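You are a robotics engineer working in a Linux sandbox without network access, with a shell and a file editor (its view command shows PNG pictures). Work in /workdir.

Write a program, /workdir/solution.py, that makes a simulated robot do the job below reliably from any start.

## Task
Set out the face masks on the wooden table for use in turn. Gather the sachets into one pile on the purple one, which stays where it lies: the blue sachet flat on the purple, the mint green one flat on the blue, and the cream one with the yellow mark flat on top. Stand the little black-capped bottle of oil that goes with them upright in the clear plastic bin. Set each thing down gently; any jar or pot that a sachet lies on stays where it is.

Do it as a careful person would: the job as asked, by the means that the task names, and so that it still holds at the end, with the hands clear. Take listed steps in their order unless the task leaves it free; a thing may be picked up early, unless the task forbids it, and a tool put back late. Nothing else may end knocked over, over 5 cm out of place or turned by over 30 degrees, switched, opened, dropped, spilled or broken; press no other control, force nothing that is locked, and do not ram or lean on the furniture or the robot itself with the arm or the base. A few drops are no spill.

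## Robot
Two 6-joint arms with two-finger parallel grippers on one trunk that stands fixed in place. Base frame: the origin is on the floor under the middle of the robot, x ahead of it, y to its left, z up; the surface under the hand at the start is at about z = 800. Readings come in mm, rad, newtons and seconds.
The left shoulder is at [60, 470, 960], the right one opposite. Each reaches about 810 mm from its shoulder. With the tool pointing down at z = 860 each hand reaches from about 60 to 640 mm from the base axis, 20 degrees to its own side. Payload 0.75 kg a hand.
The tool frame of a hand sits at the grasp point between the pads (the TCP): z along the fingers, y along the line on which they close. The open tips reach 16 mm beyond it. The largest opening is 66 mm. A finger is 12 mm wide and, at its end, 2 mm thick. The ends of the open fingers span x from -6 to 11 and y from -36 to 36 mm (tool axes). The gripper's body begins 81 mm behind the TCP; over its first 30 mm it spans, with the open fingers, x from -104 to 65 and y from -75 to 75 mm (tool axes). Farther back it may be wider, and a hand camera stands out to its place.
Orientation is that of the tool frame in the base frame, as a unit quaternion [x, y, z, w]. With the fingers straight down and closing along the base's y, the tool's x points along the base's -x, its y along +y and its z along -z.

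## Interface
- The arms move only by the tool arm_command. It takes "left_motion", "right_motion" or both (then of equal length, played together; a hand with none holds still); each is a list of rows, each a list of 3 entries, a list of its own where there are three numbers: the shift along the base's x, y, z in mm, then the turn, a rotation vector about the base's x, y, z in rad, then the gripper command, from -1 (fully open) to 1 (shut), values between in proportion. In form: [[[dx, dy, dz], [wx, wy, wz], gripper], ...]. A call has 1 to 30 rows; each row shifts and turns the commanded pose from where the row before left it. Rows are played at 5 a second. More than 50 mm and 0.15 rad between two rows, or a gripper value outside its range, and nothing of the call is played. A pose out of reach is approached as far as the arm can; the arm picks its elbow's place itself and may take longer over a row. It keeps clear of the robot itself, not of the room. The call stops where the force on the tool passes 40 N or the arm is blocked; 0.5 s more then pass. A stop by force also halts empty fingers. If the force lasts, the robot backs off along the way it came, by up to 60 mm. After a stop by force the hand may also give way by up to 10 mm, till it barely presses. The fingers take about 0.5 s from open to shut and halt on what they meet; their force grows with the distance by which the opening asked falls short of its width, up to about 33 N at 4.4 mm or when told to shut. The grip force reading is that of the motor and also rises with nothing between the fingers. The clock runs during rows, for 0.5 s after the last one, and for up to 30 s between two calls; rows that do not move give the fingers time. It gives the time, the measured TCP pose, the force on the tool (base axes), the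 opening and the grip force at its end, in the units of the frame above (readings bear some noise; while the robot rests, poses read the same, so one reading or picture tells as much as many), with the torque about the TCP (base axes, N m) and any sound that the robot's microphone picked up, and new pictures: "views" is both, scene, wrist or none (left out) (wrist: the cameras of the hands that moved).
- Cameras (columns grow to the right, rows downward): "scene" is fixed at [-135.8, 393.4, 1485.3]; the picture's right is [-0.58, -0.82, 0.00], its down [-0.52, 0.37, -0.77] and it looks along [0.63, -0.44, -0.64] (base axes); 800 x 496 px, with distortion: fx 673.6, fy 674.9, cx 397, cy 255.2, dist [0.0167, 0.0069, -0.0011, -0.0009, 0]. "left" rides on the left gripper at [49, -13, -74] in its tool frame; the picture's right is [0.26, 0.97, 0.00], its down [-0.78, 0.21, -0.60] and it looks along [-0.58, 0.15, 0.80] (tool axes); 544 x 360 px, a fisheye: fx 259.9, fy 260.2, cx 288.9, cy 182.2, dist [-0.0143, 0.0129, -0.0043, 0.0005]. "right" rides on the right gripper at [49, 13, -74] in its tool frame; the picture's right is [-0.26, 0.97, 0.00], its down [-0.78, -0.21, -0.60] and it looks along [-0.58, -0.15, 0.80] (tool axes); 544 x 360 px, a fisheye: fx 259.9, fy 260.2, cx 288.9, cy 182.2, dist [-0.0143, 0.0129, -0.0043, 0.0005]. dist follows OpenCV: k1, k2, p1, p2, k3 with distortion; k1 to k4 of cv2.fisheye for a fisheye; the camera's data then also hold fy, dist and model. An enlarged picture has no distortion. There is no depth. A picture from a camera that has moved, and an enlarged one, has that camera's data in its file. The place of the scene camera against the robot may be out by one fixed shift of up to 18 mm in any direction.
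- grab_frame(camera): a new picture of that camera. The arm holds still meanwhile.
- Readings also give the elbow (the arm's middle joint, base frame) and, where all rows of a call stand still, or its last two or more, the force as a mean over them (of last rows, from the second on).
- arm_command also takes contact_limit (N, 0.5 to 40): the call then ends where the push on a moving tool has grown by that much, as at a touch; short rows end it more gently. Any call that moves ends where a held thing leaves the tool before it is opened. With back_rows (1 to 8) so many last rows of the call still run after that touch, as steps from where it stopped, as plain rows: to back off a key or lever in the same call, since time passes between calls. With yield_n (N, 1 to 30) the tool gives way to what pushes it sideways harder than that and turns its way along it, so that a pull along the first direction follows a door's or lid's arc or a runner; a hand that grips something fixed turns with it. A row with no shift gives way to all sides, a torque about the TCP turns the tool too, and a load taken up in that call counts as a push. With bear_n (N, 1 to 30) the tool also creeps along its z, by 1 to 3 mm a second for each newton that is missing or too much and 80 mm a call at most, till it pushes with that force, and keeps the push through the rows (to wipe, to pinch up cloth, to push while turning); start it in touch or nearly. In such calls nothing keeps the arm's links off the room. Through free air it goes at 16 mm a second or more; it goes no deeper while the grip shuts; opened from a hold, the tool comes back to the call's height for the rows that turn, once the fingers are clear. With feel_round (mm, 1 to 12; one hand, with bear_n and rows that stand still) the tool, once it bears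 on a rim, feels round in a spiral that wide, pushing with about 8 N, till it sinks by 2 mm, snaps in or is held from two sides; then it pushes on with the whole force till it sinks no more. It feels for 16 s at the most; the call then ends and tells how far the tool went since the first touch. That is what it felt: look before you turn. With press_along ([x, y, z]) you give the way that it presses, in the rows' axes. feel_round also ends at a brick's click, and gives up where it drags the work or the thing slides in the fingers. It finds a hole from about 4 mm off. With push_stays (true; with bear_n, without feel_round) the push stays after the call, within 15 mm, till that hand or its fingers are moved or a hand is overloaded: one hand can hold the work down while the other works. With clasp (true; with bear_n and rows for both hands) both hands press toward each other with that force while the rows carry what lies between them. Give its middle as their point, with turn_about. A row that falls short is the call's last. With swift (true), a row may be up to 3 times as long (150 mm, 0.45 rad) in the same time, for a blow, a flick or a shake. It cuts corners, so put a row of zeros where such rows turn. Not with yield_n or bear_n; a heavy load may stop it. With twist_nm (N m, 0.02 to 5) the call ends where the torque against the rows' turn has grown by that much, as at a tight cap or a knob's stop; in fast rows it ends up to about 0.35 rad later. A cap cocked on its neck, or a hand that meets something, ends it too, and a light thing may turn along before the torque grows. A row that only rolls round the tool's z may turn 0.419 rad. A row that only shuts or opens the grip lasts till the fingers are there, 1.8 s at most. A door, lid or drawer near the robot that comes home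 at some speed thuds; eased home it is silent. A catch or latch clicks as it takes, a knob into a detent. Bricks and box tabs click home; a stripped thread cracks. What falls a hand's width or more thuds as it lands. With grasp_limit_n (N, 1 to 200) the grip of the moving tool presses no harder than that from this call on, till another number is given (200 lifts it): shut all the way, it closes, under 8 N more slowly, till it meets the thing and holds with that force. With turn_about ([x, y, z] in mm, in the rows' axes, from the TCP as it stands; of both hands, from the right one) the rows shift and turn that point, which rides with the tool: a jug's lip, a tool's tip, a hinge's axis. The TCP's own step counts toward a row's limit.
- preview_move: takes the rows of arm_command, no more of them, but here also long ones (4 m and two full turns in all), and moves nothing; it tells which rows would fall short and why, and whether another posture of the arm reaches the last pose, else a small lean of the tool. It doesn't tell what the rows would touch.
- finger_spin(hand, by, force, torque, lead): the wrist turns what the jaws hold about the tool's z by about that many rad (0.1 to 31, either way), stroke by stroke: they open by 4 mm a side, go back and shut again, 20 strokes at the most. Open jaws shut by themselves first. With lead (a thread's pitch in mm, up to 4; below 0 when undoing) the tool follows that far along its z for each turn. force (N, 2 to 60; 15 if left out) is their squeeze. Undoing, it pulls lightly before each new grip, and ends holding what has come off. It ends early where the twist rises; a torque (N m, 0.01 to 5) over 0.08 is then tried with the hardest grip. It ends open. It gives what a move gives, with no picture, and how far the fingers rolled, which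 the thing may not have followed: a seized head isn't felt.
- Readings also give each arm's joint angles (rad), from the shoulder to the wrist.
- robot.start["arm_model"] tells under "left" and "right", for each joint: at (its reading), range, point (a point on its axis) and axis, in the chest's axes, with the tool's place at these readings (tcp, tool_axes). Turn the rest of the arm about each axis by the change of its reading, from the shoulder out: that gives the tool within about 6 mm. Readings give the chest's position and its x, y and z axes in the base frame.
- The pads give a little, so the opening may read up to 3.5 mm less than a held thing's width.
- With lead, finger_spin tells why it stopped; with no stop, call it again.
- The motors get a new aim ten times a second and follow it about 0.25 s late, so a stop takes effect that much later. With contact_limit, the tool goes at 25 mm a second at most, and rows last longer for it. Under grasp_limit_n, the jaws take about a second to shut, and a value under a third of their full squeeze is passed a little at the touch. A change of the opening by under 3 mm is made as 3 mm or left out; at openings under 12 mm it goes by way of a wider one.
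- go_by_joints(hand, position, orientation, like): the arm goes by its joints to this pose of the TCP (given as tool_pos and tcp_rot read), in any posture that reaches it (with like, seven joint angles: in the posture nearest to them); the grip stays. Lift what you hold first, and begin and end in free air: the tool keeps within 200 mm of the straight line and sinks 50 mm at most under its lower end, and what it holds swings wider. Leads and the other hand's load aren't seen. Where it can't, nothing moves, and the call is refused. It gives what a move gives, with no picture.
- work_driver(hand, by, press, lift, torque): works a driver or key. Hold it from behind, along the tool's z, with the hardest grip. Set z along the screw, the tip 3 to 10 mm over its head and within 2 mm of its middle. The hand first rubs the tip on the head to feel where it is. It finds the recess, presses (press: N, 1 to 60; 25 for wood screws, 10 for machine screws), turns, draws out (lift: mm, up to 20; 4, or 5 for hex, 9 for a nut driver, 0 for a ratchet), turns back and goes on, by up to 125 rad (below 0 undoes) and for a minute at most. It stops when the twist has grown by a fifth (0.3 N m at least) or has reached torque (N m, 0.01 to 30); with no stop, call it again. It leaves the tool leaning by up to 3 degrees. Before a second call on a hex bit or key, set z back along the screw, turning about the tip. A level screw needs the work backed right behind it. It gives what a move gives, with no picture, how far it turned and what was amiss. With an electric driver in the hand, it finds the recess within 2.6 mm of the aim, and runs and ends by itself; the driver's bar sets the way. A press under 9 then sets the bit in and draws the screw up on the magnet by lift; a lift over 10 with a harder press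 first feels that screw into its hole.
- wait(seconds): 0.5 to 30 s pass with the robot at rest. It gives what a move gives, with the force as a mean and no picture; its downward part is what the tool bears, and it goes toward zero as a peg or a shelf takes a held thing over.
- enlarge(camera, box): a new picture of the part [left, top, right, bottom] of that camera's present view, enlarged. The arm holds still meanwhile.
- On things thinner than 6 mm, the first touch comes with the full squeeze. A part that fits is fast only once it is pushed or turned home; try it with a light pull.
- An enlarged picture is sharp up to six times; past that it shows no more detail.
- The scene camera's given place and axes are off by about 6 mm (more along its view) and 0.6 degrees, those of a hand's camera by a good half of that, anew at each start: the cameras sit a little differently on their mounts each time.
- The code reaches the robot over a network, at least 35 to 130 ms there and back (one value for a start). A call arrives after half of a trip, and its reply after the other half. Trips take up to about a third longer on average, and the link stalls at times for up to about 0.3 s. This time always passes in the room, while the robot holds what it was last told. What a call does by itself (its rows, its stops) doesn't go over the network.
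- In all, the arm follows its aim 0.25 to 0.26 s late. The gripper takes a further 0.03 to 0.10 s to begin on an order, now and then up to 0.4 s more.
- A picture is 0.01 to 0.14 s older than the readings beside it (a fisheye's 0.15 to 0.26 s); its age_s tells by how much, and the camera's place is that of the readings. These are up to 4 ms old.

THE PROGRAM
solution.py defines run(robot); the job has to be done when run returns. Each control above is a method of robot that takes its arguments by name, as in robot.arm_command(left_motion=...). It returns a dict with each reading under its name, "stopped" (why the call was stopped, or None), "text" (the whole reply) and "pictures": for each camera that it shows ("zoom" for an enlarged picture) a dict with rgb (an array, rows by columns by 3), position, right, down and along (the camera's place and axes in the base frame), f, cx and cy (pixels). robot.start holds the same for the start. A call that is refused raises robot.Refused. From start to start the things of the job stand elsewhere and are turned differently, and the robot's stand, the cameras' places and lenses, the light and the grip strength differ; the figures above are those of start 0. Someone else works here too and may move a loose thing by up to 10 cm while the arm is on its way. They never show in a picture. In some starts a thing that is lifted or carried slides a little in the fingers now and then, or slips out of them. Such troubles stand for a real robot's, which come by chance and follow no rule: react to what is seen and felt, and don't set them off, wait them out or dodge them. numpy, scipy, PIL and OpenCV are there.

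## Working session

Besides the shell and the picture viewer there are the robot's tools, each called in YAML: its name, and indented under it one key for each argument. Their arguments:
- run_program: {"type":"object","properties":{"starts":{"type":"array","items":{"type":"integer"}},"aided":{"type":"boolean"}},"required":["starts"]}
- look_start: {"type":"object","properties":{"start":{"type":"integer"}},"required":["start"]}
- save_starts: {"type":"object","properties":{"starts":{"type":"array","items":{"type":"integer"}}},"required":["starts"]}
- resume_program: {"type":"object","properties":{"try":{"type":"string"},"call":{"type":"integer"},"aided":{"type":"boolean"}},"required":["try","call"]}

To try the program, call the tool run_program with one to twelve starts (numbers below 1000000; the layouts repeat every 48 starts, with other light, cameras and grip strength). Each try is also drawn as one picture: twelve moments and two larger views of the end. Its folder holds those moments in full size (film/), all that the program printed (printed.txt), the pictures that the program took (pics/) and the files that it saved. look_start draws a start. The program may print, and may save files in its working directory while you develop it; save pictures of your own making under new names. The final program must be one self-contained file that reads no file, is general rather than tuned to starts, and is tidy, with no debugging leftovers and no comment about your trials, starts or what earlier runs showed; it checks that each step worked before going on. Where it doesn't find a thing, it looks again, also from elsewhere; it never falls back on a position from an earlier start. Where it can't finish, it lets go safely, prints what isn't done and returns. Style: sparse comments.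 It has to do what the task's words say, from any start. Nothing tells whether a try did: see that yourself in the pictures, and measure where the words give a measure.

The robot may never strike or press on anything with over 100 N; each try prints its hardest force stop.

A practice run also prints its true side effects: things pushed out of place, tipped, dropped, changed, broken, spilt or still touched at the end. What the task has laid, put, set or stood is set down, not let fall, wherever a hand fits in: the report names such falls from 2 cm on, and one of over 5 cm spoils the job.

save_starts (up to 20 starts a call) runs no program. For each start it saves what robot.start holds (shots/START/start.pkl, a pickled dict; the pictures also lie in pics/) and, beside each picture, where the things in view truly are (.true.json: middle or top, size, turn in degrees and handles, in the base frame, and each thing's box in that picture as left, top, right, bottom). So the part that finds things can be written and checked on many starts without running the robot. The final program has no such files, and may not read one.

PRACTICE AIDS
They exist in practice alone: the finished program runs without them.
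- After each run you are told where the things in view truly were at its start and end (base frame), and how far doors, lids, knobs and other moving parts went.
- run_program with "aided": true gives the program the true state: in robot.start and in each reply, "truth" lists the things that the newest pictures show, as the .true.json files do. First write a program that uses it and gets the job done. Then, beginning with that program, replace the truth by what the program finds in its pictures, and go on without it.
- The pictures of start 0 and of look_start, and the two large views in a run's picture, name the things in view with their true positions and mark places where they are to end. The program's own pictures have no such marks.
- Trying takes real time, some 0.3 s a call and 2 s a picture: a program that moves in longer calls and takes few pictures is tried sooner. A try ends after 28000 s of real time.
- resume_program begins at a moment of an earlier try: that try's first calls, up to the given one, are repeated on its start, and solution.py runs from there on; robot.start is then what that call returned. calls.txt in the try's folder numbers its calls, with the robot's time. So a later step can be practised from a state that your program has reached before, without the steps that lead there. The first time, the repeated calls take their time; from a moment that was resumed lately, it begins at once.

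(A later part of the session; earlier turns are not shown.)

```bash
cd /workdir; cat src/c_vision.py src/c_world.py src/c_x_search.py
```

```text
# ---------------------------------------------------------------- seeing

# Colours as log(R/G), log(B/G), counted from the table's wood.
HUES = {'purple': (.04, .50), 'blue': (-.222, .52), 'mint': (-.255, .32), 'cream': (-.12, .20)}
GREY = np.array([-.10, .32])


def project(camera, points):
    x, y, z = np.moveaxis((points - camera['position']) @ np.c_[camera['right'], camera['down'], camera['along']], -1, 0)
    radius = np.hypot(x, y) + 1e-9
    angle = np.arctan2(radius, z)
    scale = angle * np.polyval([*camera['dist'][3::-1], 1], angle ** 2) / radius
    return np.stack([camera['f'] * x * scale + camera['cx'], camera['fy'] * y * scale + camera['cy']], -1)


def sample(image, pixels):
    count = pixels.size // 2
    rows = np.zeros((count // 1000 + 1, 1000, 2), np.float32)
    rows.reshape(-1, 2)[:count] = np.clip(pixels.reshape(-1, 2), -9, 9999)
    values = cv2.remap(image, rows, None, cv2.INTER_LINEAR).reshape(-1, *image.shape[2:])
    return values[:count].reshape(pixels.shape[:-1] + image.shape[2:])


def blank(image, pixels, margin):
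    hull = cv2.convexHull(np.clip(pixels, -3000, 3000).reshape(-1, 2).astype(np.int32))
    cv2.fillConvexPoly(image, hull, 0)
    cv2.polylines(image, [hull], True, 0, 2 * margin)


def outline(half, corner, spacing):
    """Points on the straight sides of a rounded rectangle, and their outward normals."""
    points, normals = [], []
    for axis, sign in product((0, 1), (1, -1)):
        normal, along = sign * np.eye(3)[1 - axis], np.eye(3)[axis]
        for t in np.linspace(-1, 1, int(2 * (half[axis] - corner) / spacing) + 1):
            points.append(normal * half + along * t * (half[axis] - corner))
            normals.append(normal)
    return np.array(points), np.array(normals)


EDGE, EDGE_NORMAL = outline(SACHET, 11, 5.7)
SIDE = np.unique(EDGE_NORMAL, axis=0, return_inverse=True)[1].ravel()
FACE = np.stack(np.meshgrid(np.linspace(-72, 72, 13), np.linspace(-50, 50, 9), 0.), -1).reshape(-1, 3)


def by_side(values):
    return np.bincount(SIDE, values) / np.bincount(SIDE)


class Shot:
    """A picture from a hand, and where its camera truly was."""

    def __init__(self, camera, arm):
        self.camera, self.side, self.joints, self.members = camera, arm.side, arm.joints, {}
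        self.read_tcp, self.read_axes = arm.read_pose()
        self.model_tcp, self.model_axes = forward(self.side, self.joints)
        self.tcp, self.tilt, self.slack = self.read_tcp, np.eye(3), np.zeros(6)
        self.rgb = cv2.GaussianBlur(camera['rgb'].astype(np.float32), (0, 0), .7) + 1
        hue = np.log(self.rgb[..., ::2] / self.rgb[..., 1:2])
        smooth = cv2.blur(hue, (5, 5))
        wood = (smooth[..., 0] - smooth[..., 1] > .25) & (smooth[..., 0] < .22) & (self.rgb[..., 1] > 25)
        if wood.mean() < .005:
            raise Trouble('a picture shows no table')
        self.hue = hue - np.median(smooth[wood], 0)
        self.light = self.rgb[..., 1] / np.median(self.rgb[..., 1][wood])
        row, column = np.indices(wood.shape)
        self.clear = (np.hypot(column - camera['cx'], row - camera['cy']) < 1.05 * camera['f']).astype(np.float32)
        finger = FINGER * [1.1, 1, 1] + [0, arm.read('width') / 2, 0]
        for sign in (1, -1):
            blank(self.clear, project(camera, finger * [1, sign, 1] @ self.read_axes.T + self.read_tcp), 5)

    def calibrate(self, calibration):
        """Takes joint offsets, and the shift and turn of the camera on its mount."""
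        tcp, axes = forward(self.side, self.joints + calibration[:6])
        self.tcp = self.read_tcp + tcp - self.model_tcp + axes @ calibration[6:9] + self.slack[:3]
        self.tilt = turn(self.slack[3:]) @ axes @ turn(calibration[9:]) @ self.model_axes.T

    def member(self, name):
        """How well each pixel has that sachet's colour, which its print draws towards grey."""
        if name not in self.members:
            offset, fade = self.hue - HUES[name], GREY - HUES[name]
            share = np.clip(offset @ fade / (fade @ fade), -.5, .35)
            match = np.clip((.11 - norm(offset - share[..., None] * fade)) / .06, 0, 1)
            self.members[name] = (match * np.clip((self.light - .25) / .15, 0, 1)).astype(np.float32)
        return self.members[name]

    def printed(self, name):
        """Where the colour is that sachet's and bears print, as the floor doesn't."""
        member, light = self.member(name), np.log(self.light)
        inner = cv2.erode(cv2.blur(member, (5, 5)) * self.clear, np.ones((7, 7)))
        detail = np.abs(cv2.GaussianBlur(light, (0, 0), 1) - cv2.GaussianBlur(light, (0, 0), 3))
        density = cv2.GaussianBlur(detail * inner, (0, 0), 8) / (cv2.GaussianBlur(inner, (0, 0), 8) + .02)
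        return member * np.clip(density / .006 - 1, 0, 1)

    def wood(self):
        return (norm(cv2.blur(self.hue, (3, 3))) < .12).astype(np.float32)

    def black(self):
        """Dark grey, or so dark that the hue is only that of the light."""
        grey = np.clip((.7 - self.light) / .2, 0, 1) * np.clip((self.hue[..., 1] - .08) / .14, 0, 1)
        return np.maximum(grey, np.clip((.42 - self.light) / .1, 0, 1))

    def lines(self, sachets):
        """Thin dark or grey lines, which is all that shows of clear plastic."""
        kernel = cv2.getStructuringElement(cv2.MORPH_ELLIPSE, (7, 7))
        depth = sum(weight * np.minimum(cv2.morphologyEx(image, cv2.MORPH_BLACKHAT, kernel) / .08, 1)
                    for image, weight in ((np.log(self.light), 1), (-self.hue[..., 1], .7))) * (self.light > .25)
        depth -= cv2.GaussianBlur(depth, (0, 0), 5)
        for place in sachets.values():
            blank(depth, self.pixels(placed(place, EDGE + 4 * EDGE_NORMAL)), 4)
        return depth

    def pixels(self, points):
        return project(self.camera, (points - self.tcp) @ self.tilt + self.read_tcp)

    @property
    def eye(self):
        return self.tilt @ (self.camera['position'] - self.read_tcp) + self.tcp

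    def covered(self, points, sachets, name=None):
        """Which points lie behind one of the other sachets."""
        eye, hidden = self.eye, np.zeros(points.shape[:-1], bool)
        for other, place in sachets.items():
            if other != name:
                share = (place[2] - eye[2]) / (points[..., 2] - eye[2])
                local = (eye + share[..., None] * (points - eye) - place[:3]) @ about(2, place[3])
                hidden |= (share > 0) & (share < 1) & (np.abs(local[..., :2]) < SACHET[:2] + 3).all(-1)
        return hidden

    def shows(self, points, sachets, name=None):
        return (sample(self.clear, self.pixels(points)) > .99) & ~self.covered(points, sachets, name)

    def profiles(self, points, normals, offsets):
        """Pixels on short lines across an outline, with the outline's own pixels and normals in the picture."""
        at = self.pixels(points)
        along = self.pixels(points + np.cross(normals, UP)) - at
        along /= norm(along)[:, None] + 1e-9
        across = along[:, ::-1] * [1, -1]
        across *= np.sign(((self.pixels(points + normals) - at) * across).sum(1))[:, None]
        lines = at[:, None] + offsets[:, None] * across[:, None]
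        return lines[:, :, None] + np.array([[-1], [0], [1]]) * along[:, None, None], at, across

    def sachet_edges(self, name, sachets, reach):
        """Which points of the sachet's outline show within `reach` pixels of their place, their pixels and normals."""
        points, half = placed(sachets[name], EDGE), 6
        offsets = np.arange(-reach - half / 2, reach + half / 2 + .1, .5)
        lines, at, across = self.profiles(points, EDGE_NORMAL @ about(2, sachets[name][3]).T, offsets)
        total = np.pad(sample(self.member(name), lines).mean(2).cumsum(1), ((0, 0), (1, 0)))
        step = (2 * total[:, half:-half] - total[:, :-2 * half] - total[:, 2 * half:]) / half
        start = np.argmax(step - .15 * np.abs(offsets[half:1 - half]) / reach, 1)
        each = np.arange(len(points))
        window = lines[each[:, None], start[:, None] + np.arange(2 * half)]
        colour = sample(self.rgb, window).mean(2)
        inside, outside = colour[:, :2].mean(1), colour[:, -2:].mean(1)
        change = inside - outside
        share = ((colour - outside[:, None]) * change[:, None]).sum(-1) / (norm(change)[:, None] ** 2 + 1e-6)
        found = offsets[start] - .25 + np.clip(share, 0, 1).sum(1) / 2
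        behind_robot = (outside[:, 1] < .45 * inside[:, 1]) & (outside[:, 2] > .85 * outside[:, 1])
        good = ((step[each, start] > .45) & (sample(self.clear, window).min((1, 2)) > .99)
                & ~behind_robot & ~self.covered(points, sachets, name))
        return np.flatnonzero(good), (at + found[:, None] * across)[good], across[good]

    def beyond(self, name, sachets):
        """For each side of a sachet, how much of what lies just outside it shows, and how much has its colour."""
        points = placed(sachets[name], EDGE + 18 * EDGE_NORMAL)
        shown = self.shows(points, sachets, name)
        return by_side(shown), by_side(shown * sample(self.printed(name), self.pixels(points)))

    def bounds(self, name, sachets, fitting, whole):
        """Whether a sachet ends where it is thought to; from a part of it, its height can't be told from its turn."""
        fits, (shown, spill) = by_side(np.isin(np.arange(len(EDGE)), fitting)) > .25, self.beyond(name, sachets)
        return len(fitting) >= 45 and fits.sum() >= 3 and spill.max() < .52 and (not whole or (fits | (shown > .6)).all())

    def denies(self, name, sachets):
        """Whether the picture plainly has the sachet elsewhere."""
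        points = placed(sachets[name], FACE)
        colour = sample(self.member(name), self.pixels(points))[self.shows(points, sachets, name)]
        return len(colour) > len(FACE) / 4 and colour.mean() < .35

    def align(self, sachets, span):
        """The slack that turns the camera, by up to `span`, to where the sachets' colours match best."""
        eye, angles = self.eye, np.linspace(-span, span, 2 * int(span / .012) + 1)
        swings = np.array([a * self.camera['right'] + b * self.camera['down'] for a, b in product(angles, angles)])
        turns, scores = turn(swings), -.03 * norm(swings) / span
        for name, place in sachets.items():
            for pattern, weight in ((FACE, 1), ((EDGE + 8 * EDGE_NORMAL)[::2], -.7)):
                points = placed(place, pattern)
                pixels = self.pixels((points[~self.covered(points, sachets, name)] - eye) @ turns + eye)
                votes = (sample(self.member(name), pixels) - .3) * sample(self.clear, pixels)
                scores += weight * votes.sum(1) / len(pattern)
        best = np.argmax(scores)
        return np.r_[turns[best] @ (self.tcp - eye) + eye - self.tcp, swings[best]]


# ---------------------------------------------------------------- the estimate of the scene

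SLOTS = {'left': slice(0, 12), 'right': slice(12, 24),
         **{name: slice(24 + 4 * i, 28 + 4 * i) for i, name in enumerate(ORDER + ('bottle', 'bin'))}}
ARM_DOUBT = [.02, .008, .01, .04, .03, .025] + [2.5] * 3 + [.005] * 3
SLACK_DOUBT = np.array([1.3] * 3 + [.004] * 3)


class World:
    """One Gaussian estimate of the arms' calibration and the things' places, bettered by each picture."""

    def __init__(self):
        self.mean, self.known = np.zeros(48), set()
        self.spread = np.diag(np.r_[ARM_DOUBT, ARM_DOUBT, np.ones(24)] ** 2)

    def __getitem__(self, name):
        return self.mean[SLOTS[name]].copy()

    def put(self, name, place, doubt):
        slot = SLOTS[name]
        self.spread[slot], self.spread[:, slot] = 0, 0
        self.mean[slot], self.spread[slot, slot] = place, np.diag(np.square(doubt))
        self.known.add(name)

    def put_beside(self, name, place):
        """Notes a thing so that it shares in later corrections to the purple sachet's place."""
        self.put(name, place, [1, 1, 1, .01])
        own, other = np.r_[SLOTS[name]][:2], np.r_[SLOTS['purple']][:2]
        self.spread[own] += self.spread[other]
        self.spread[:, own] += self.spread[:, other]

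    def copy(self):
        twin = World()
        twin.mean, twin.spread, twin.known = self.mean.copy(), self.spread.copy(), set(self.known)
        return twin

    def doubt(self, name):
        return np.sqrt(self.spread.diagonal()[SLOTS[name]])

    @property
    def sachets(self):
        return {name: self[name] for name in ORDER if name in self.known}

    def aim(self, shot):
        shot.slack = np.zeros(6)
        shot.calibrate(self[shot.side])
        span = np.clip(3 * self.doubt(shot.side)[3:6].max(), .025, .14)
        shot.slack = shot.align(self.sachets, span)
        shot.calibrate(self[shot.side])

    def update(self, shot, names, reaches=(16, 10, 5, 3)):
        """Fits the estimate to the outlines of the named things; tells for each which outline points fit."""
        if not names:
            return {}
        expected = np.r_[self.mean, np.zeros(6)]
        used = np.concatenate([np.r_[SLOTS[name]] for name in (shot.side, *names)] + [np.arange(48, 54)])
        firmness = np.diag(np.r_[np.zeros(48), SLACK_DOUBT ** -2])
        firmness[:48, :48] = np.linalg.inv(self.spread)

        def misses(trial):
            self.mean, shot.slack = trial[:48], trial[48:]
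            shot.calibrate(self[shot.side])
            return [((shot.pixels(placed(self[name], EDGE[found])) - pixels) * normals).sum(1)
                    for name, (found, pixels, normals) in edges.items()]

        values = np.r_[self.mean, shot.slack]
        for reach in reaches:
            edges = {name: shot.sachet_edges(name, self.sachets, reach) for name in names}
            for _ in range(3):
                miss = np.concatenate(misses(values))
                slope = np.zeros((54, len(miss)))
                slope[used] = [(np.concatenate(misses(values + step)) - miss) / 1e-5 for step in np.eye(54)[used] * 1e-5]
                weighted = slope / (1 + (5 * miss / reach) ** 2)
                curvature = firmness + weighted @ slope.T
                values = values - np.linalg.solve(curvature, weighted @ miss + firmness @ (values - expected))
            left_over = misses(values)
        self.spread = np.linalg.inv(curvature)[:48, :48]
        return {name: edges[name][0][np.abs(miss) < 1.2] for name, miss in zip(names, left_over)}


# ---------------------------------------------------------------- searching the table

CELL = 2.5
PLAN = np.stack(np.meshgrid(np.arange(120, 900, CELL), np.arange(-560, 680, CELL), 0., indexing='ij'), -1)[:, :, 0]


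def rim_distance(points, half, radius):
    """How far points lie outside a rounded rectangle."""
    corner = np.abs(points[..., :2]) - half[:2] + radius
    return norm(np.maximum(corner, 0)) + np.minimum(corner.max(-1), 0) - radius


def from_above(shot, evidence, height, sachets):
    """What a picture holds for each cell of a level plane; nothing where that is hidden."""
    points = PLAN + height * UP
    return sample(evidence * shot.clear, shot.pixels(points)) * ~shot.covered(points, sachets)


def around(place, reach):
    return norm(PLAN[..., :2] - place[:2]) < reach


def best_match(layers, yaws, allowed=True):
    """The score, x, y and yaw at which (map, template as a function of local points) pairs match best."""
    best, reach = (-np.inf,), np.arange(-52, 53) * CELL
    window = np.stack(np.meshgrid(reach, reach, 0., indexing='ij'), -1)[:, :, 0]
    for yaw in yaws:
        scores = sum(cv2.filter2D(values, -1, template(window @ about(2, yaw)).astype(np.float32),
                                  borderType=cv2.BORDER_CONSTANT) for values, template in layers)
        cell = np.unravel_index(np.argmax(np.where(allowed, scores, -np.inf)), scores.shape)
        best = max(best, (scores[cell], *PLAN[cell][:2], yaw))
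    return best


def band(half, radius, inner, outer):
    """A template for the mean between two distances from a shape's rim."""
    def template(points):
        distance = rim_distance(points, half, radius)
        within = (distance > inner) & (distance < outer)
        return within / within.sum()
    return template


def drawn(half, radius):
    def template(points):
        line = np.maximum(1 - np.abs(rim_distance(points, half, radius)) / 3, 0)
        return line / line.sum()
    return template


def search_sachet(shot, name, heights, others):
    """The best score and place for each height, best first."""
    found, inside, outside = [], shot.printed(name) - .3, .3 - shot.member(name)
    for height in heights:
        layers = [(from_above(shot, inside, height, others), band(SACHET, 8, -99, -1)),
                  (from_above(shot, outside, height, others), band(SACHET, 8, 3, 17))]
        score, x, y, yaw = best_match(layers, np.arange(0, 180, 12) * DEG)
        found.append((score, np.array([x, y, height, yaw])))
    return sorted(found, key=lambda item: -item[0])


def search_bottle(shots, sachets, allowed=True, foot=TABLE):
    """Both ends of the black cap are matched, so that a slanted view doesn't shift it."""
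    values = np.mean([from_above(shot, shot.black() - .3, foot + BOTTLE_HEIGHT - depth, sachets)
                      for shot in shots for depth in (1, CAP_HEIGHT - 2)], 0)
    cap = np.full(2, CAP_RADIUS), CAP_RADIUS
    score, x, y, _ = best_match([(values, band(*cap, -99, -1)), (-values, band(*cap, 3, 14))], [0], allowed)
    return score, np.array([x, y, foot, 0])


def search_bin(shots, sachets, allowed=True):
    lines = [(shot, shot.lines(sachets)) for shot in shots]
    layers = [(np.mean([from_above(*pair, TABLE + height, sachets) for pair in lines], 0), drawn(half, 16))
              for height, half in ((2 * BIN[2] - 3, BIN - 1), (BIN_FLOOR, BIN - 10))]
    rough = best_match(layers, np.arange(0, 180, 3) * DEG, allowed)[3]
    score, x, y, yaw = best_match(layers, rough + np.arange(-2, 3) * DEG, allowed)
    return score, np.array([x, y, TABLE + BIN[2], yaw])


def bare_table(shots, sachets):
    """Spots round which the pictures show the table's wood."""
    wood = np.max([from_above(shot, shot.wood(), TABLE, sachets) for shot in shots], 0)
    return PLAN[::6, ::6][cv2.blur(wood, (31, 31))[::6, ::6] > .97] + TABLE * UP
```

```bash
cd /workdir; ls dev; cat dev/mk.sh dev/spy.py dev/hook.py dev/nobottle.py dev/ed.py; echo ----; cat dev/tplan.py; echo ----; cat dev/tplan_pre.py; echo ---; cat dev/top.py
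```

```text
aid.py
arc.py
arc2.py
arm.py
base.py
bpics.py
brute.py
brute2.py
calls.py
deep.py
e1.py
e2.py
e3.py
e4.py
e5.py
e6.py
ed.py
fits.py
gaps.py
hangs.py
heldpics.py
hook.py
l1.py
l2.py
lagdata.py
layend.py
ld.py
lib.py
limit.py
mk.sh
nobottle.py
only_bottle.py
plans.py
rel.py
seefilm.py
seepics.py
side.py
soft.py
spy.py
spy_arc.py
src_015
src_019
src_022
src_030
tb.py
theld.py
top.py
tp2.py
tplan.py
tplan_pre.py
track.py
tsurvey.py
vis.py
whyplan.py
x1.py
x2.py
#!/bin/bash
cd /workdir; cat src/[a-y]_*.py "$@" dev/hook.py > solution.py; python -m py_compile solution.py


def _spy():
    S=type('S',(),{})()
    def wrapm(cls,name,before=None,after=None):
        f=getattr(cls,name)
        def g(self,*a,**k):
            if before: before(self,*a,**k)
            r=f(self,*a,**k)
            if after: after(self,r,*a,**k)
            return r
        setattr(cls,name,g)
    def look(self,r,arm,**kw):
        w=self.world
        TAP.mark('look',side=arm.side,kw=dict(kw),ok=r,mean=w.mean.copy(),known=set(w.known),slack=self.shots[-1].slack,spread=w.spread.copy())
        if kw.get('watch') and r<.5 and not kw.get('doubtful'): print('<%s%.2f?%d>'%(kw['watch'][:2],r,TAP.n),end='')
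    wrapm(Job,'look',after=look)
    wrapm(Job,'survey',after=lambda self,r: print('views',len(self.shots),end=''))
    def pick(self,name,g):
        print('\n'+name[:2],'%s%s f%d p%d'%(g.hold.side[0],'u' if g.hold.roll*OUTWARD[g.hold.side]<0 else 'd',round(g.angle/DEG)%180,round(g.pitch/DEG)),end=' ')
        TAP.mark('pick',name=name,grasp=tuple(g[1:]))
    wrapm(Job,'pick',pick)
    def lay(self,name,l):
        S.job=self; S.h=self.world['purple'][3]+l.turn; S.g=self.load; S.yaw=S.h-self.load.angle; S.first=True
        print('>%+d p%d/%d s%d'%(round(wrap(S.h)/DEG),round(l.pitch/DEG),round(l.hang/DEG),l.slide)+' o%d'%round(norm(l.offset))*int(norm(l.offset)>0),end=' ')
    wrapm(Job,'lay',lay)
    def check(self,r,name):
        e=((self.world[name]-self.pile(len(self.piled)-1))[:3]@about(2,S.h))[:2]; tw=wrap(self.world[name][3]-S.yaw,np.pi)/DEG
        print('(%d %d t%d)'%(*e.round(),round(tw)),end=' ')
        if S.first: TAP.mark('laid',name=name,e=e,tw=tw,angle=S.g.angle,side=S.g.hold.side,roll=S.g.hold.roll)
        S.first=False
    wrapm(Job,'check_sachet',after=check)
    wrapm(Job,'take_bottle',lambda self,r: print('\nbottle %s p%d'%(r.hold.side[0],round(r.pitch/DEG)),end=' '),lambda self,_,r: print('w%.1f'%self.arms[r.hold.side].read('width'),end=' '))
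    wrapm(Arm,'lower',after=lambda self,r,*a: print('w%.1f dz%.0f'%(self.read('width'),r),end=' '))
    _play=Arm.play
    def play(self,aims):
        if 'left the tool' in (self.reading.get('stopped') or '') and self.opening==PINCH: print('~%d'%TAP.n,end=' ')
        _play(self,aims)
    Arm.play=play
    wrapm(Arm,'pinch',after=lambda self,r: print('w%.1f/%d'%(self.read('width'),self.read('finger_force')),end=' '))
    wrapm(Job,'back_off',lambda self: print('@%d'%TAP.n,end=' '))
_spy()


import pickle as _pk, time as _time, traceback as _tb
class _Tap:
    def __init__(s, robot):
        s._r = robot; s.start = robot.start; s.Refused = robot.Refused; s.log = []; s.n = 0; s.truth = robot.start.get('truth')
    def mark(s, tag, **kw): s.log.append(dict(call='mark', tag=tag, n=s.n, **kw))
    def __getattr__(s, name):
        f = getattr(s._r, name)
        def call(**kw):
            r = f(**kw); s.n += 1
            d = {k: v for k, v in r.items() if k != 'pictures'}
            d['pictures'] = {c: {k: v for k, v in p.items() if k != 'rgb'} for c, p in (r.get('pictures') or {}).items()}
            d.update(call=name, kw=kw, n=s.n); s.log.append(d)
            if r.get('truth'): s.truth = r['truth']
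            return r
        return call
_run = run
def run(robot):
    global TAP
    np.set_printoptions(suppress=True, precision=2, linewidth=200)
    TAP = _Tap(robot); TAP.mark('start', **{k: v for k, v in robot.start.items() if k not in ('pictures', 'arm_model', 'text')})
    try: _run(TAP)
    except Trouble as e: print('TROUBLE',TAP.n,e)
    except Exception: print(_tb.format_exc()[-900:])
    finally: _pk.dump(TAP.log, open('log.pkl', 'wb'))

Job.stand_bottle=lambda self: None
def sub(f,a,b,cnt=1):
    s=open(f).read(); assert s.count(a)>=1,(f,a); assert cnt==0 or s.count(a)==cnt,(f,a,s.count(a)); open(f,'w').write(s.replace(a,b))
def cut(f,a,b,new=''):
    s=open(f).read(); i=s.index(a); j=s.index(b,i); open(f,'w').write(s[:i]+new+s[j:])
A,B,V,W,X,D,J=['/workdir/src/'+n+'.py' for n in 'a_geom b_arm c_vision c_world c_x_search d_plan e_job'.split()]
----
exec(open('/workdir/dev/lib.py').read())
from multiprocessing import Pool
_ch=cheapest
def cheapest(*a):
    global LAST
    r=_ch(*a); LAST=r; return r
def one(s):
    W=truth(s); rng=np.random.default_rng(s)
    if s>=48:
        d=rng.normal(0,6,2)
        for k in W: W[k][:2]+=d+rng.normal(0,2,2); W[k][3]+=rng.normal(0,.02)
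    out='%2d'%s; t0=time.time()
    pile=W['purple'].copy()
    for i,n in enumerate(ORDER[1:]):
        base=[PLATFORM,cylinder(W['bottle'],16,83),Solid(W['bin'],BIN,15.)]+[slab(W[k]) for k in ORDER[i+2:]]
        st={k:cylinder(W[k],37,W[k][2]-802.5) for k in ORDER[1:]}
        try: g,l=plan_sachet(W[n],W[n],pile,base+[v for k,v in st.items() if k!=n],base+list(st.values()),())
        except Trouble: out+=' | NONE'; continue
        finally: pile[2]+=5
        out+=' | %s%s f%3d h%+4d p%d/%d >%+4d a%2d p%d/%d s%2d'%(g.hold.side[0],'u' if g.hold.roll*OUTWARD[g.hold.side]<0 else 'd',round(g.angle/DEG)%180,round(wrap(W[n][3]+g.angle)/DEG),round(g.pitch/DEG),round(g.hang/DEG),round(wrap(pile[3]+l.turn)/DEG),round(abs(wrap(l.turn-g.angle,np.pi))/DEG),round(l.pitch/DEG),round(l.hang/DEG),l.slide)+' c%d%s'%(LAST[0][0],' o%d'%round(norm(l.offset))*int(norm(l.offset)>0))
        if os.environ.get('ONLY'): break
    return out+' %ds'%(time.time()-t0)
if __name__=='__main__':
    S=[int(a) for a in sys.argv[1:]] or range(48)
    with Pool(2) as p:
        for o in p.imap(one,S): print(o,flush=True)
----
exec(open('/workdir/dev/lib.py').read())
from multiprocessing import Pool
_ch=cheapest
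def cheapest(*a):
    global LAST
    r=_ch(*a); LAST=r; return r
def one(s):
    W=truth(s); rng=np.random.default_rng(s)
    if s>=48:
        d=rng.normal(0,6,2)
        for k in W: W[k][:2]+=d+rng.normal(0,2,2); W[k][3]+=rng.normal(0,.02)
    out='%2d'%s; t0=time.time()
    pile=W["purple"].copy(); W0={k:v.copy() for k,v in W.items()}
    for k in ORDER[2:]:
        if rim_distance((pile-W[k])[:3]@about(2,W[k][3]),SACHET,8)<92: d=(W[k]-pile)[:2]; W[k][:2]+=20*d/norm(d)
    for i,n in enumerate(ORDER[1:]):
        base=[PLATFORM,cylinder(W['bottle'],16,83),Solid(W['bin'],BIN,15.)]+[slab(W[k]) for k in ORDER[i+2:]]
        st={k:cylinder(W0[k],37,W[k][2]-802.5) for k in ORDER[1:]}
        try: g,l=plan_sachet(W[n],W0[n],pile,base+[v for k,v in st.items() if k!=n],base+list(st.values()),())
        except Trouble: out+=' | NONE'; continue
        finally: pile[2]+=5
        out+=' | %s%s f%3d h%+4d p%d/%d >%+4d a%2d p%d/%d s%2d'%(g.hold.side[0],'u' if g.hold.roll*OUTWARD[g.hold.side]<0 else 'd',round(g.angle/DEG)%180,round(wrap(W[n][3]+g.angle)/DEG),round(g.pitch/DEG),round(g.hang/DEG),round(wrap(pile[3]+l.turn)/DEG),round(abs(wrap(l.turn-g.angle,np.pi))/DEG),round(l.pitch/DEG),round(l.hang/DEG),l.slide)+' c%d%s'%(LAST[0][0],' o%d'%round(norm(l.offset))*int(norm(l.offset)>0))
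        if os.environ.get('ONLY'): break
    return out+' %ds'%(time.time()-t0)
if __name__=='__main__':
    S=[int(a) for a in sys.argv[1:]] or range(48)
    with Pool(2) as p:
        for o in p.imap(one,S): print(o,flush=True)
---
exec(open('/workdir/dev/lib.py').read())
import re
ims=[]
P={int(l[:2]):l for l in open('/workdir/view/plan.txt')}
for s in map(int,sys.argv[1:]):
    W=truth(s); im=np.full((330,330,3),255,np.uint8); c=W['purple']
    f=lambda p:np.round(np.stack([165-(p[...,1]-c[1])*.62,165-(p[...,0]-c[0])*.62],-1)).astype(np.int32)
    box=lambda pl,h:f(placed(pl,np.array([[1,1,0],[1,-1,0],[-1,-1,0],[-1,1,0]])*h))
    for k,col in zip(ORDER,[(160,0,160),(0,0,255),(0,170,0),(230,140,0)]):
        cv2.polylines(im,[box(W[k],SACHET)],True,col,2 if k!='purple' else 1)
        if k!='purple': cv2.circle(im,f(W[k]).tolist(),int(.62*(37 if k=='blue' else 32)),col,1)
    cv2.circle(im,f(W['bottle']).tolist(),10,(0,0,0),-1); cv2.polylines(im,[box(W['bin'],BIN)],True,(120,120,120),1)
    for sd in SHOULDER: cv2.line(im,f(c[:3]).tolist(),f(c[:3]-400*level(bearing(sd,c))).tolist(),(200,200,200),1); 
    m=re.search(r'f *(\d+) .*?> *([+-]\d+)',P[s].split('|')[1])
    if m:
        a,h=int(m[1])*DEG,int(m[2])*DEG; cv2.polylines(im,[box(np.r_[c[:3],h-a],SACHET)],True,(255,0,0),1); cv2.line(im,f(c[:3]-spans(a)[1]*level(h)).tolist(),f(c[:3]-200*level(h)).tolist(),(255,0,0),3)
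    cv2.putText(im,'%d L%d R%d'%(s,norm((c[:3]-SHOULDER['left'])[:2]),norm((c[:3]-SHOULDER['right'])[:2])),(4,16),0,.55,(0,0,0),2); cv2.rectangle(im,(0,0),(329,329),(0,0,0),1); ims.append(im)
show(ims,'a',4)
```

View /workdir/start0/pics/000_scene.png

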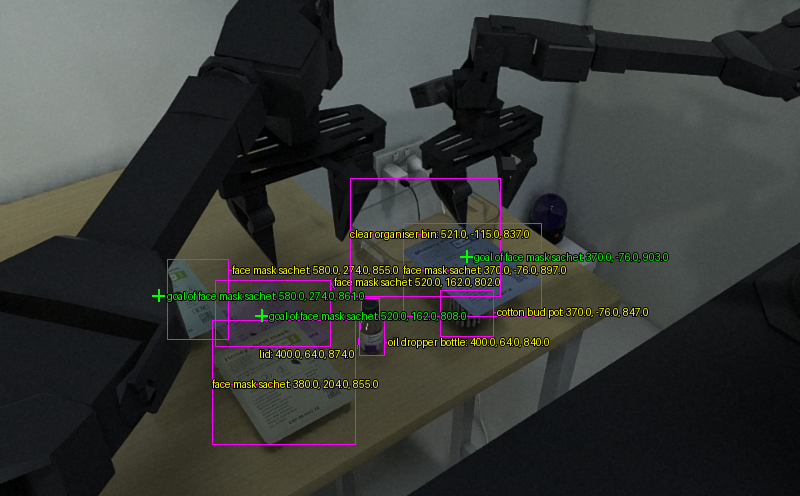

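```bash
cd /workdir; export OMP_NUM_THREADS=1 OPENBLAS_NUM_THREADS=1; time python dev/tplan.py > view/plan.txt; cat view/plan.txt | cut -c1-200
```

```text
 0 | lu f102 h -78 p20/70 > +16 a88 p67/68 s45 c65 o20 | lu f102 h -78 p20/70 > -74 a 2 p57/68 s 0 c33 o20 | lu f102 h -78 p20/70 > -74 a 2 p38/68 s 0 c4 23s
 1 | ru f 90 h +90 p20/70 > +27 a15 p47/48 s45 c18 | lu f 90 h -90 p20/70 > -69 a81 p47/48 s 0 c9 | lu f 90 h -90 p20/70 > -69 a81 p38/39 s 0 c7 19s
 2 | ld f  0 h  +0 p20/70 >  +6 a 5 p47/48 s 0 c32 o12 | lu f114 h -66 p20/70 > -64 a 1 p57/58 s 0 c11 | lu f 90 h -90 p20/70 > -64 a25 p38/68 s 0 c4 22s
 3 | lu f102 h -78 p20/70 >  +4 a16 p57/58 s 0 c18 o12 | lu f 90 h -90 p20/70 >  +4 a 4 p57/58 s 0 c9 | lu f 90 h -90 p20/70 >  -6 a14 p57/58 s 0 c5 20s
 4 | lu f102 h -78 p20/70 >  -2 a25 p47/48 s 0 c28 o20 | lu f102 h -78 p20/70 > -62 a35 p38/39 s 0 c12 | lu f 90 h -90 p20/70 > -52 a13 p47/48 s 0 c3 11s
 5 | ru f 90 h +90 p20/70 > +37 a41 p47/48 s 0 c12 | lu f 90 h -90 p20/70 > -12 a 8 p57/58 s 0 c9 | lu f 90 h -90 p20/70 > -12 a 8 p57/58 s 0 c5 17s
 6 | ld f  0 h  +0 p20/70 > +39 a46 p57/58 s 0 c28 o12 | lu f114 h -66 p20/70 > -71 a 2 p38/68 s 0 c12 o12 | lu f 90 h -90 p20/70 > -71 a26 p38/68 s 0 c3 23s
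 7 | ru f102 h+102 p20/70 > +30 a18 p67/68 s 0 c14 | lu f 90 h -90 p20/70 > -86 a86 p57/58 s 0 c9 | lu f 90 h -90 p20/70 > -26 a26 p57/58 s 0 c7 23s
 8 | lu f102 h -78 p20/70 >  +0 a28 p57/58 s 0 c15 o12 | lu f 90 h -90 p20/70 >  +0 a16 p57/58 s 0 c9 | lu f 90 h -90 p20/70 > -10 a26 p57/58 s 0 c7 16s
 9 | lu f102 h -78 p20/70 >  -9 a41 p57/58 s 0 c24 | lu f 78 h-102 p34/70 > -79 a 5 p47/48 s 0 c10 | lu f 90 h -90 p20/70 > -69 a 7 p38/39 s 0 c2 16s
10 | lu f102 h -78 p20/70 >  -8 a60 p57/58 s 0 c17 | lu f102 h -78 p20/70 > -68 a60 p47/48 s 0 c11 | lu f 90 h -90 p20/70 > -68 a72 p38/39 s 0 c7 16s
11 | lu f102 h -78 p20/70 > -39 a18 p57/58 s 0 c21 | lu f102 h -78 p20/70 > -59 a 2 p47/48 s 0 c8 o12 | lu f 90 h -90 p20/70 > -59 a10 p38/39 s 0 c2 11s
12 | lu f102 h -78 p20/70 >  -3 a 9 p57/58 s20 c28 o12 | lu f 90 h -90 p20/70 >  -3 a 3 p57/58 s 0 c18 o12 | lu f 90 h -90 p20/70 > -13 a 7 p57/58 s 0 c5 17s
13 | lu f102 h -78 p20/70 > -81 a65 p38/39 s 0 c11 | lu f 90 h -90 p20/70 > -51 a23 p57/58 s 0 c6 | lu f 90 h -90 p20/70 > -61 a33 p38/39 s 0 c6 13s
14 | lu f102 h -78 p20/70 >  -6 a48 p57/58 s 0 c18 | lu f 90 h -90 p20/70 > -76 a74 p57/58 s 0 c10 | lu f 90 h -90 p20/70 > -66 a84 p38/39 s 0 c7 17s
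15 | rd f  0 h  +0 p20/70 > +57 a36 p47/48 s 0 c17 | lu f 90 h -90 p20/70 > -63 a 6 p57/58 s 0 c4 | lu f 90 h -90 p20/70 > -63 a 6 p38/39 s 0 c3 12s
16 | ld f  0 h  +0 p20/70 > -50 a 4 p57/58 s20 c23 | lu f 90 h -90 p20/70 > -70 a66 p38/39 s 0 c7 | lu f 90 h -90 p20/70 > -70 a66 p38/39 s 0 c7 17s
17 | ru f 90 h +90 p20/70 > +38 a48 p47/48 s20 c22 o12 | lu f 90 h -90 p20/70 > -11 a 1 p57/58 s 0 c9 | lu f 90 h -90 p20/70 > -11 a 1 p57/58 s 0 c5 24s
18 | lu f102 h -78 p20/70 > -14 a61 p47/48 s 0 c16 | lu f 90 h -90 p20/70 > -64 a23 p47/48 s 0 c5 | lu f 90 h -90 p20/70 > -64 a23 p47/48 s 0 c5 15s
19 | rd f  0 h  +0 p20/70 >  +2 a34 p38/39 s 0 c10 | lu f 90 h -90 p20/70 > -34 a20 p47/48 s 0 c8 | lu f 90 h -90 p20/70 > -34 a20 p47/48 s 0 c8 15s
20 | ru f 90 h +90 p20/70 > +26 a59 p47/48 s 0 c10 | lu f 90 h -90 p20/70 > -52 a19 p57/58 s 0 c7 | lu f 90 h -90 p20/70 > -22 a11 p47/48 s 0 c3 16s
21 | ld f  0 h  +0 p20/70 >  -7 a21 p47/48 s 0 c29 o20 | lu f102 h -78 p20/70 > -97 a 9 p57/58 s 0 c12 | lu f 90 h -90 p20/70 > -97 a21 p57/58 s 0 c6 19s
22 | ld f166 h -14 p16/70 > +11 a 7 p38/39 s 0 c21 | lu f 90 h -90 p20/70 > -39 a19 p57/58 s 0 c9 | lu f 90 h -90 p20/70 > -19 a39 p47/48 s 0 c7 18s
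23 | ru f 90 h +90 p20/70 > +34 a82 p47/48 s20 c14 | lu f 90 h -90 p20/70 > -50 a 2 p47/48 s 0 c10 | lu f 90 h -90 p20/70 > -20 a28 p47/48 s 0 c5 18s
24 | ru f 90 h +90 p24/70 > +68 a 6 p38/39 s 0 c9 o12 | lu f 90 h -90 p20/70 > -48 a70 p57/58 s 0 c10 | lu f 90 h -90 p20/70 > -48 a70 p57/58 s 0 c9 22s
25 | ru f102 h+102 p20/70 > +14 a 3 p47/48 s45 c19 | lu f 90 h -90 p20/70 > -71 a70 p38/39 s 0 c8 | lu f 90 h -90 p20/70 > -21 a20 p47/48 s 0 c6 17s
26 | ld f  0 h  +0 p20/70 > +21 a13 p47/48 s 0 c15 o12 | lu f 90 h -90 p20/70 > -59 a 3 p47/48 s 0 c2 | lu f 90 h -90 p20/70 > -59 a 3 p38/39 s 0 c2 12s
27 | ld f  0 h  +0 p20/70 >  -2 a64 p38/39 s 0 c14 | lu f 90 h -90 p20/70 > -12 a36 p47/48 s20 c11 | lu f 90 h -90 p20/70 > -12 a36 p47/48 s20 c11 17s
28 | ru f 90 h +90 p20/70 > +13 a61 p47/48 s 0 c9 | ru f 78 h +78 p20/70 > +13 a49 p47/48 s 0 c10 | ru f 78 h +78 p34/70 > +13 a49 p47/48 s 0 c25 13s
29 | lu f102 h -78 p20/70 >  -6 a62 p47/48 s20 c30 o20 | lu f102 h -78 p20/70 > -66 a58 p38/39 s 0 c12 | lu f 90 h -90 p20/70 > -66 a70 p38/39 s 0 c7 13s
30 | ru f 90 h +90 p20/70 > +23 a53 p57/58 s 0 c10 | lu f 90 h -90 p20/70 > -66 a38 p38/39 s 0 c6 | lu f 90 h -90 p20/70 > -66 a38 p38/39 s 0 c6 12s
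31 | ru f102 h+102 p20/70 > +21 a32 p47/48 s 0 c9 | ru f 78 h +78 p20/70 > +21 a 8 p47/48 s 0 c5 | lu f 90 h -90 p20/70 > -34 a75 p47/48 s 0 c12 13s
32 | lu f102 h -78 p20/70 > -15 a38 p47/48 s 0 c17 o12 | lu f 90 h -90 p20/70 > -65 a76 p38/39 s 0 c7 | lu f 90 h -90 p20/70 > -65 a76 p38/39 s 0 c7 16s
33 | ld f166 h -14 p20/70 >  +5 a15 p38/39 s20 c26 | lu f 90 h -90 p20/70 > -35 a21 p47/48 s 0 c12 | lu f 90 h -90 p20/70 > -25 a31 p47/48 s 0 c9 16s
34 | lu f102 h -78 p20/70 > -50 a 9 p57/58 s 0 c20 | lu f102 h -78 p20/70 > -70 a29 p38/39 s 0 c9 | lu f 90 h -90 p20/70 > -60 a 7 p38/39 s 0 c2 13s
35 | rd f  0 h  +0 p20/70 > +18 a23 p57/58 s 0 c11 | lu f 90 h -90 p20/70 >-109 a14 p38/39 s 0 c3 | lu f 78 h-102 p20/70 >-109 a 2 p38/39 s 0 c3 9s
36 | ld f  0 h  +0 p20/70 >  +7 a25 p57/68 s 0 c15 o12 | lu f 90 h -90 p20/70 >-103 a 5 p47/68 s 0 c6 | lu f 90 h -90 p20/70 >-103 a 5 p47/48 s 0 c6 30s
37 | lu f102 h -78 p20/70 > -17 a43 p47/48 s 0 c19 | lu f 90 h -90 p20/70 > -57 a71 p38/39 s 0 c8 | lu f 90 h -90 p20/70 > -57 a71 p38/39 s 0 c8 17s
38 | lu f102 h -78 p20/70 >  -6 a34 p57/58 s 0 c21 o13 | lu f 90 h -90 p20/70 > -56 a 4 p57/58 s 0 c5 | lu f 90 h -90 p20/70 > -56 a 4 p38/39 s 0 c2 10s
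39 | ru f 90 h +90 p20/70 > +37 a90 p47/48 s20 c20 o12 | lu f 90 h -90 p20/70 > -50 a 3 p57/58 s 0 c6 | lu f 90 h -90 p20/70 > -50 a 3 p57/58 s 0 c5 15s
40 | ru f 90 h +90 p20/70 > +85 a 5 p38/39 s 0 c7 o13 | ru f 78 h +78 p20/70 > +15 a53 p47/48 s 0 c10 | ru f 78 h +78 p34/70 > +15 a53 p47/48 s 0 c25 11s
41 | ru f 90 h +90 p20/70 > +31 a 7 p47/48 s 0 c7 | lu f 90 h -90 p20/70 > -52 a90 p47/48 s20 c15 | lu f 90 h -90 p20/70 > -32 a70 p47/48 s20 c13 16s
42 | lu f102 h -78 p20/70 > -64 a11 p38/39 s 0 c6 | lu f 90 h -90 p20/70 > -74 a13 p38/39 s 0 c3 | lu f 90 h -90 p20/70 > -74 a13 p38/39 s 0 c3 4s
43 | lu f102 h -78 p20/70 >  +3 a19 p57/58 s20 c24 | lu f102 h -78 p20/70 > -57 a79 p47/48 s 0 c13 | lu f 90 h -90 p20/70 >  -7 a17 p47/48 s 0 c4 13s
44 | lu f102 h -78 p20/70 >  -1 a17 p47/48 s20 c24 | lu f102 h -78 p20/70 > -51 a67 p47/48 s 0 c16 | lu f 90 h -90 p20/70 > -11 a15 p47/48 s 0 c4 11s
45 | ru f 90 h +90 p20/70 > +26 a 1 p38/39 s20 c20 | lu f 90 h -90 p20/70 > -37 a62 p57/58 s 0 c11 | lu f 90 h -90 p20/70 > -17 a42 p47/48 s 0 c7 18s
46 | lu f102 h -78 p20/70 >  -1 a13 p57/58 s 0 c21 o20 | lu f 90 h -90 p20/70 > -61 a61 p57/58 s 0 c10 | lu f 90 h -90 p20/70 >  -1 a 1 p57/58 s 0 c4 17s
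47 | lu f102 h -78 p20/70 > -51 a 1 p67/68 s 0 c11 | lu f 90 h -90 p20/70 > -71 a 7 p38/68 s 0 c1 | lu f 90 h -90 p20/70 > -61 a 3 p38/68 s 0 c0 9s
real	6m34.857s
user	12m57.894s
sys	0m0.231s
```

```bash
cd /workdir; dev/mk.sh dev/spy.py; cp -r src dev/src_033
```

```text
(no output)
```

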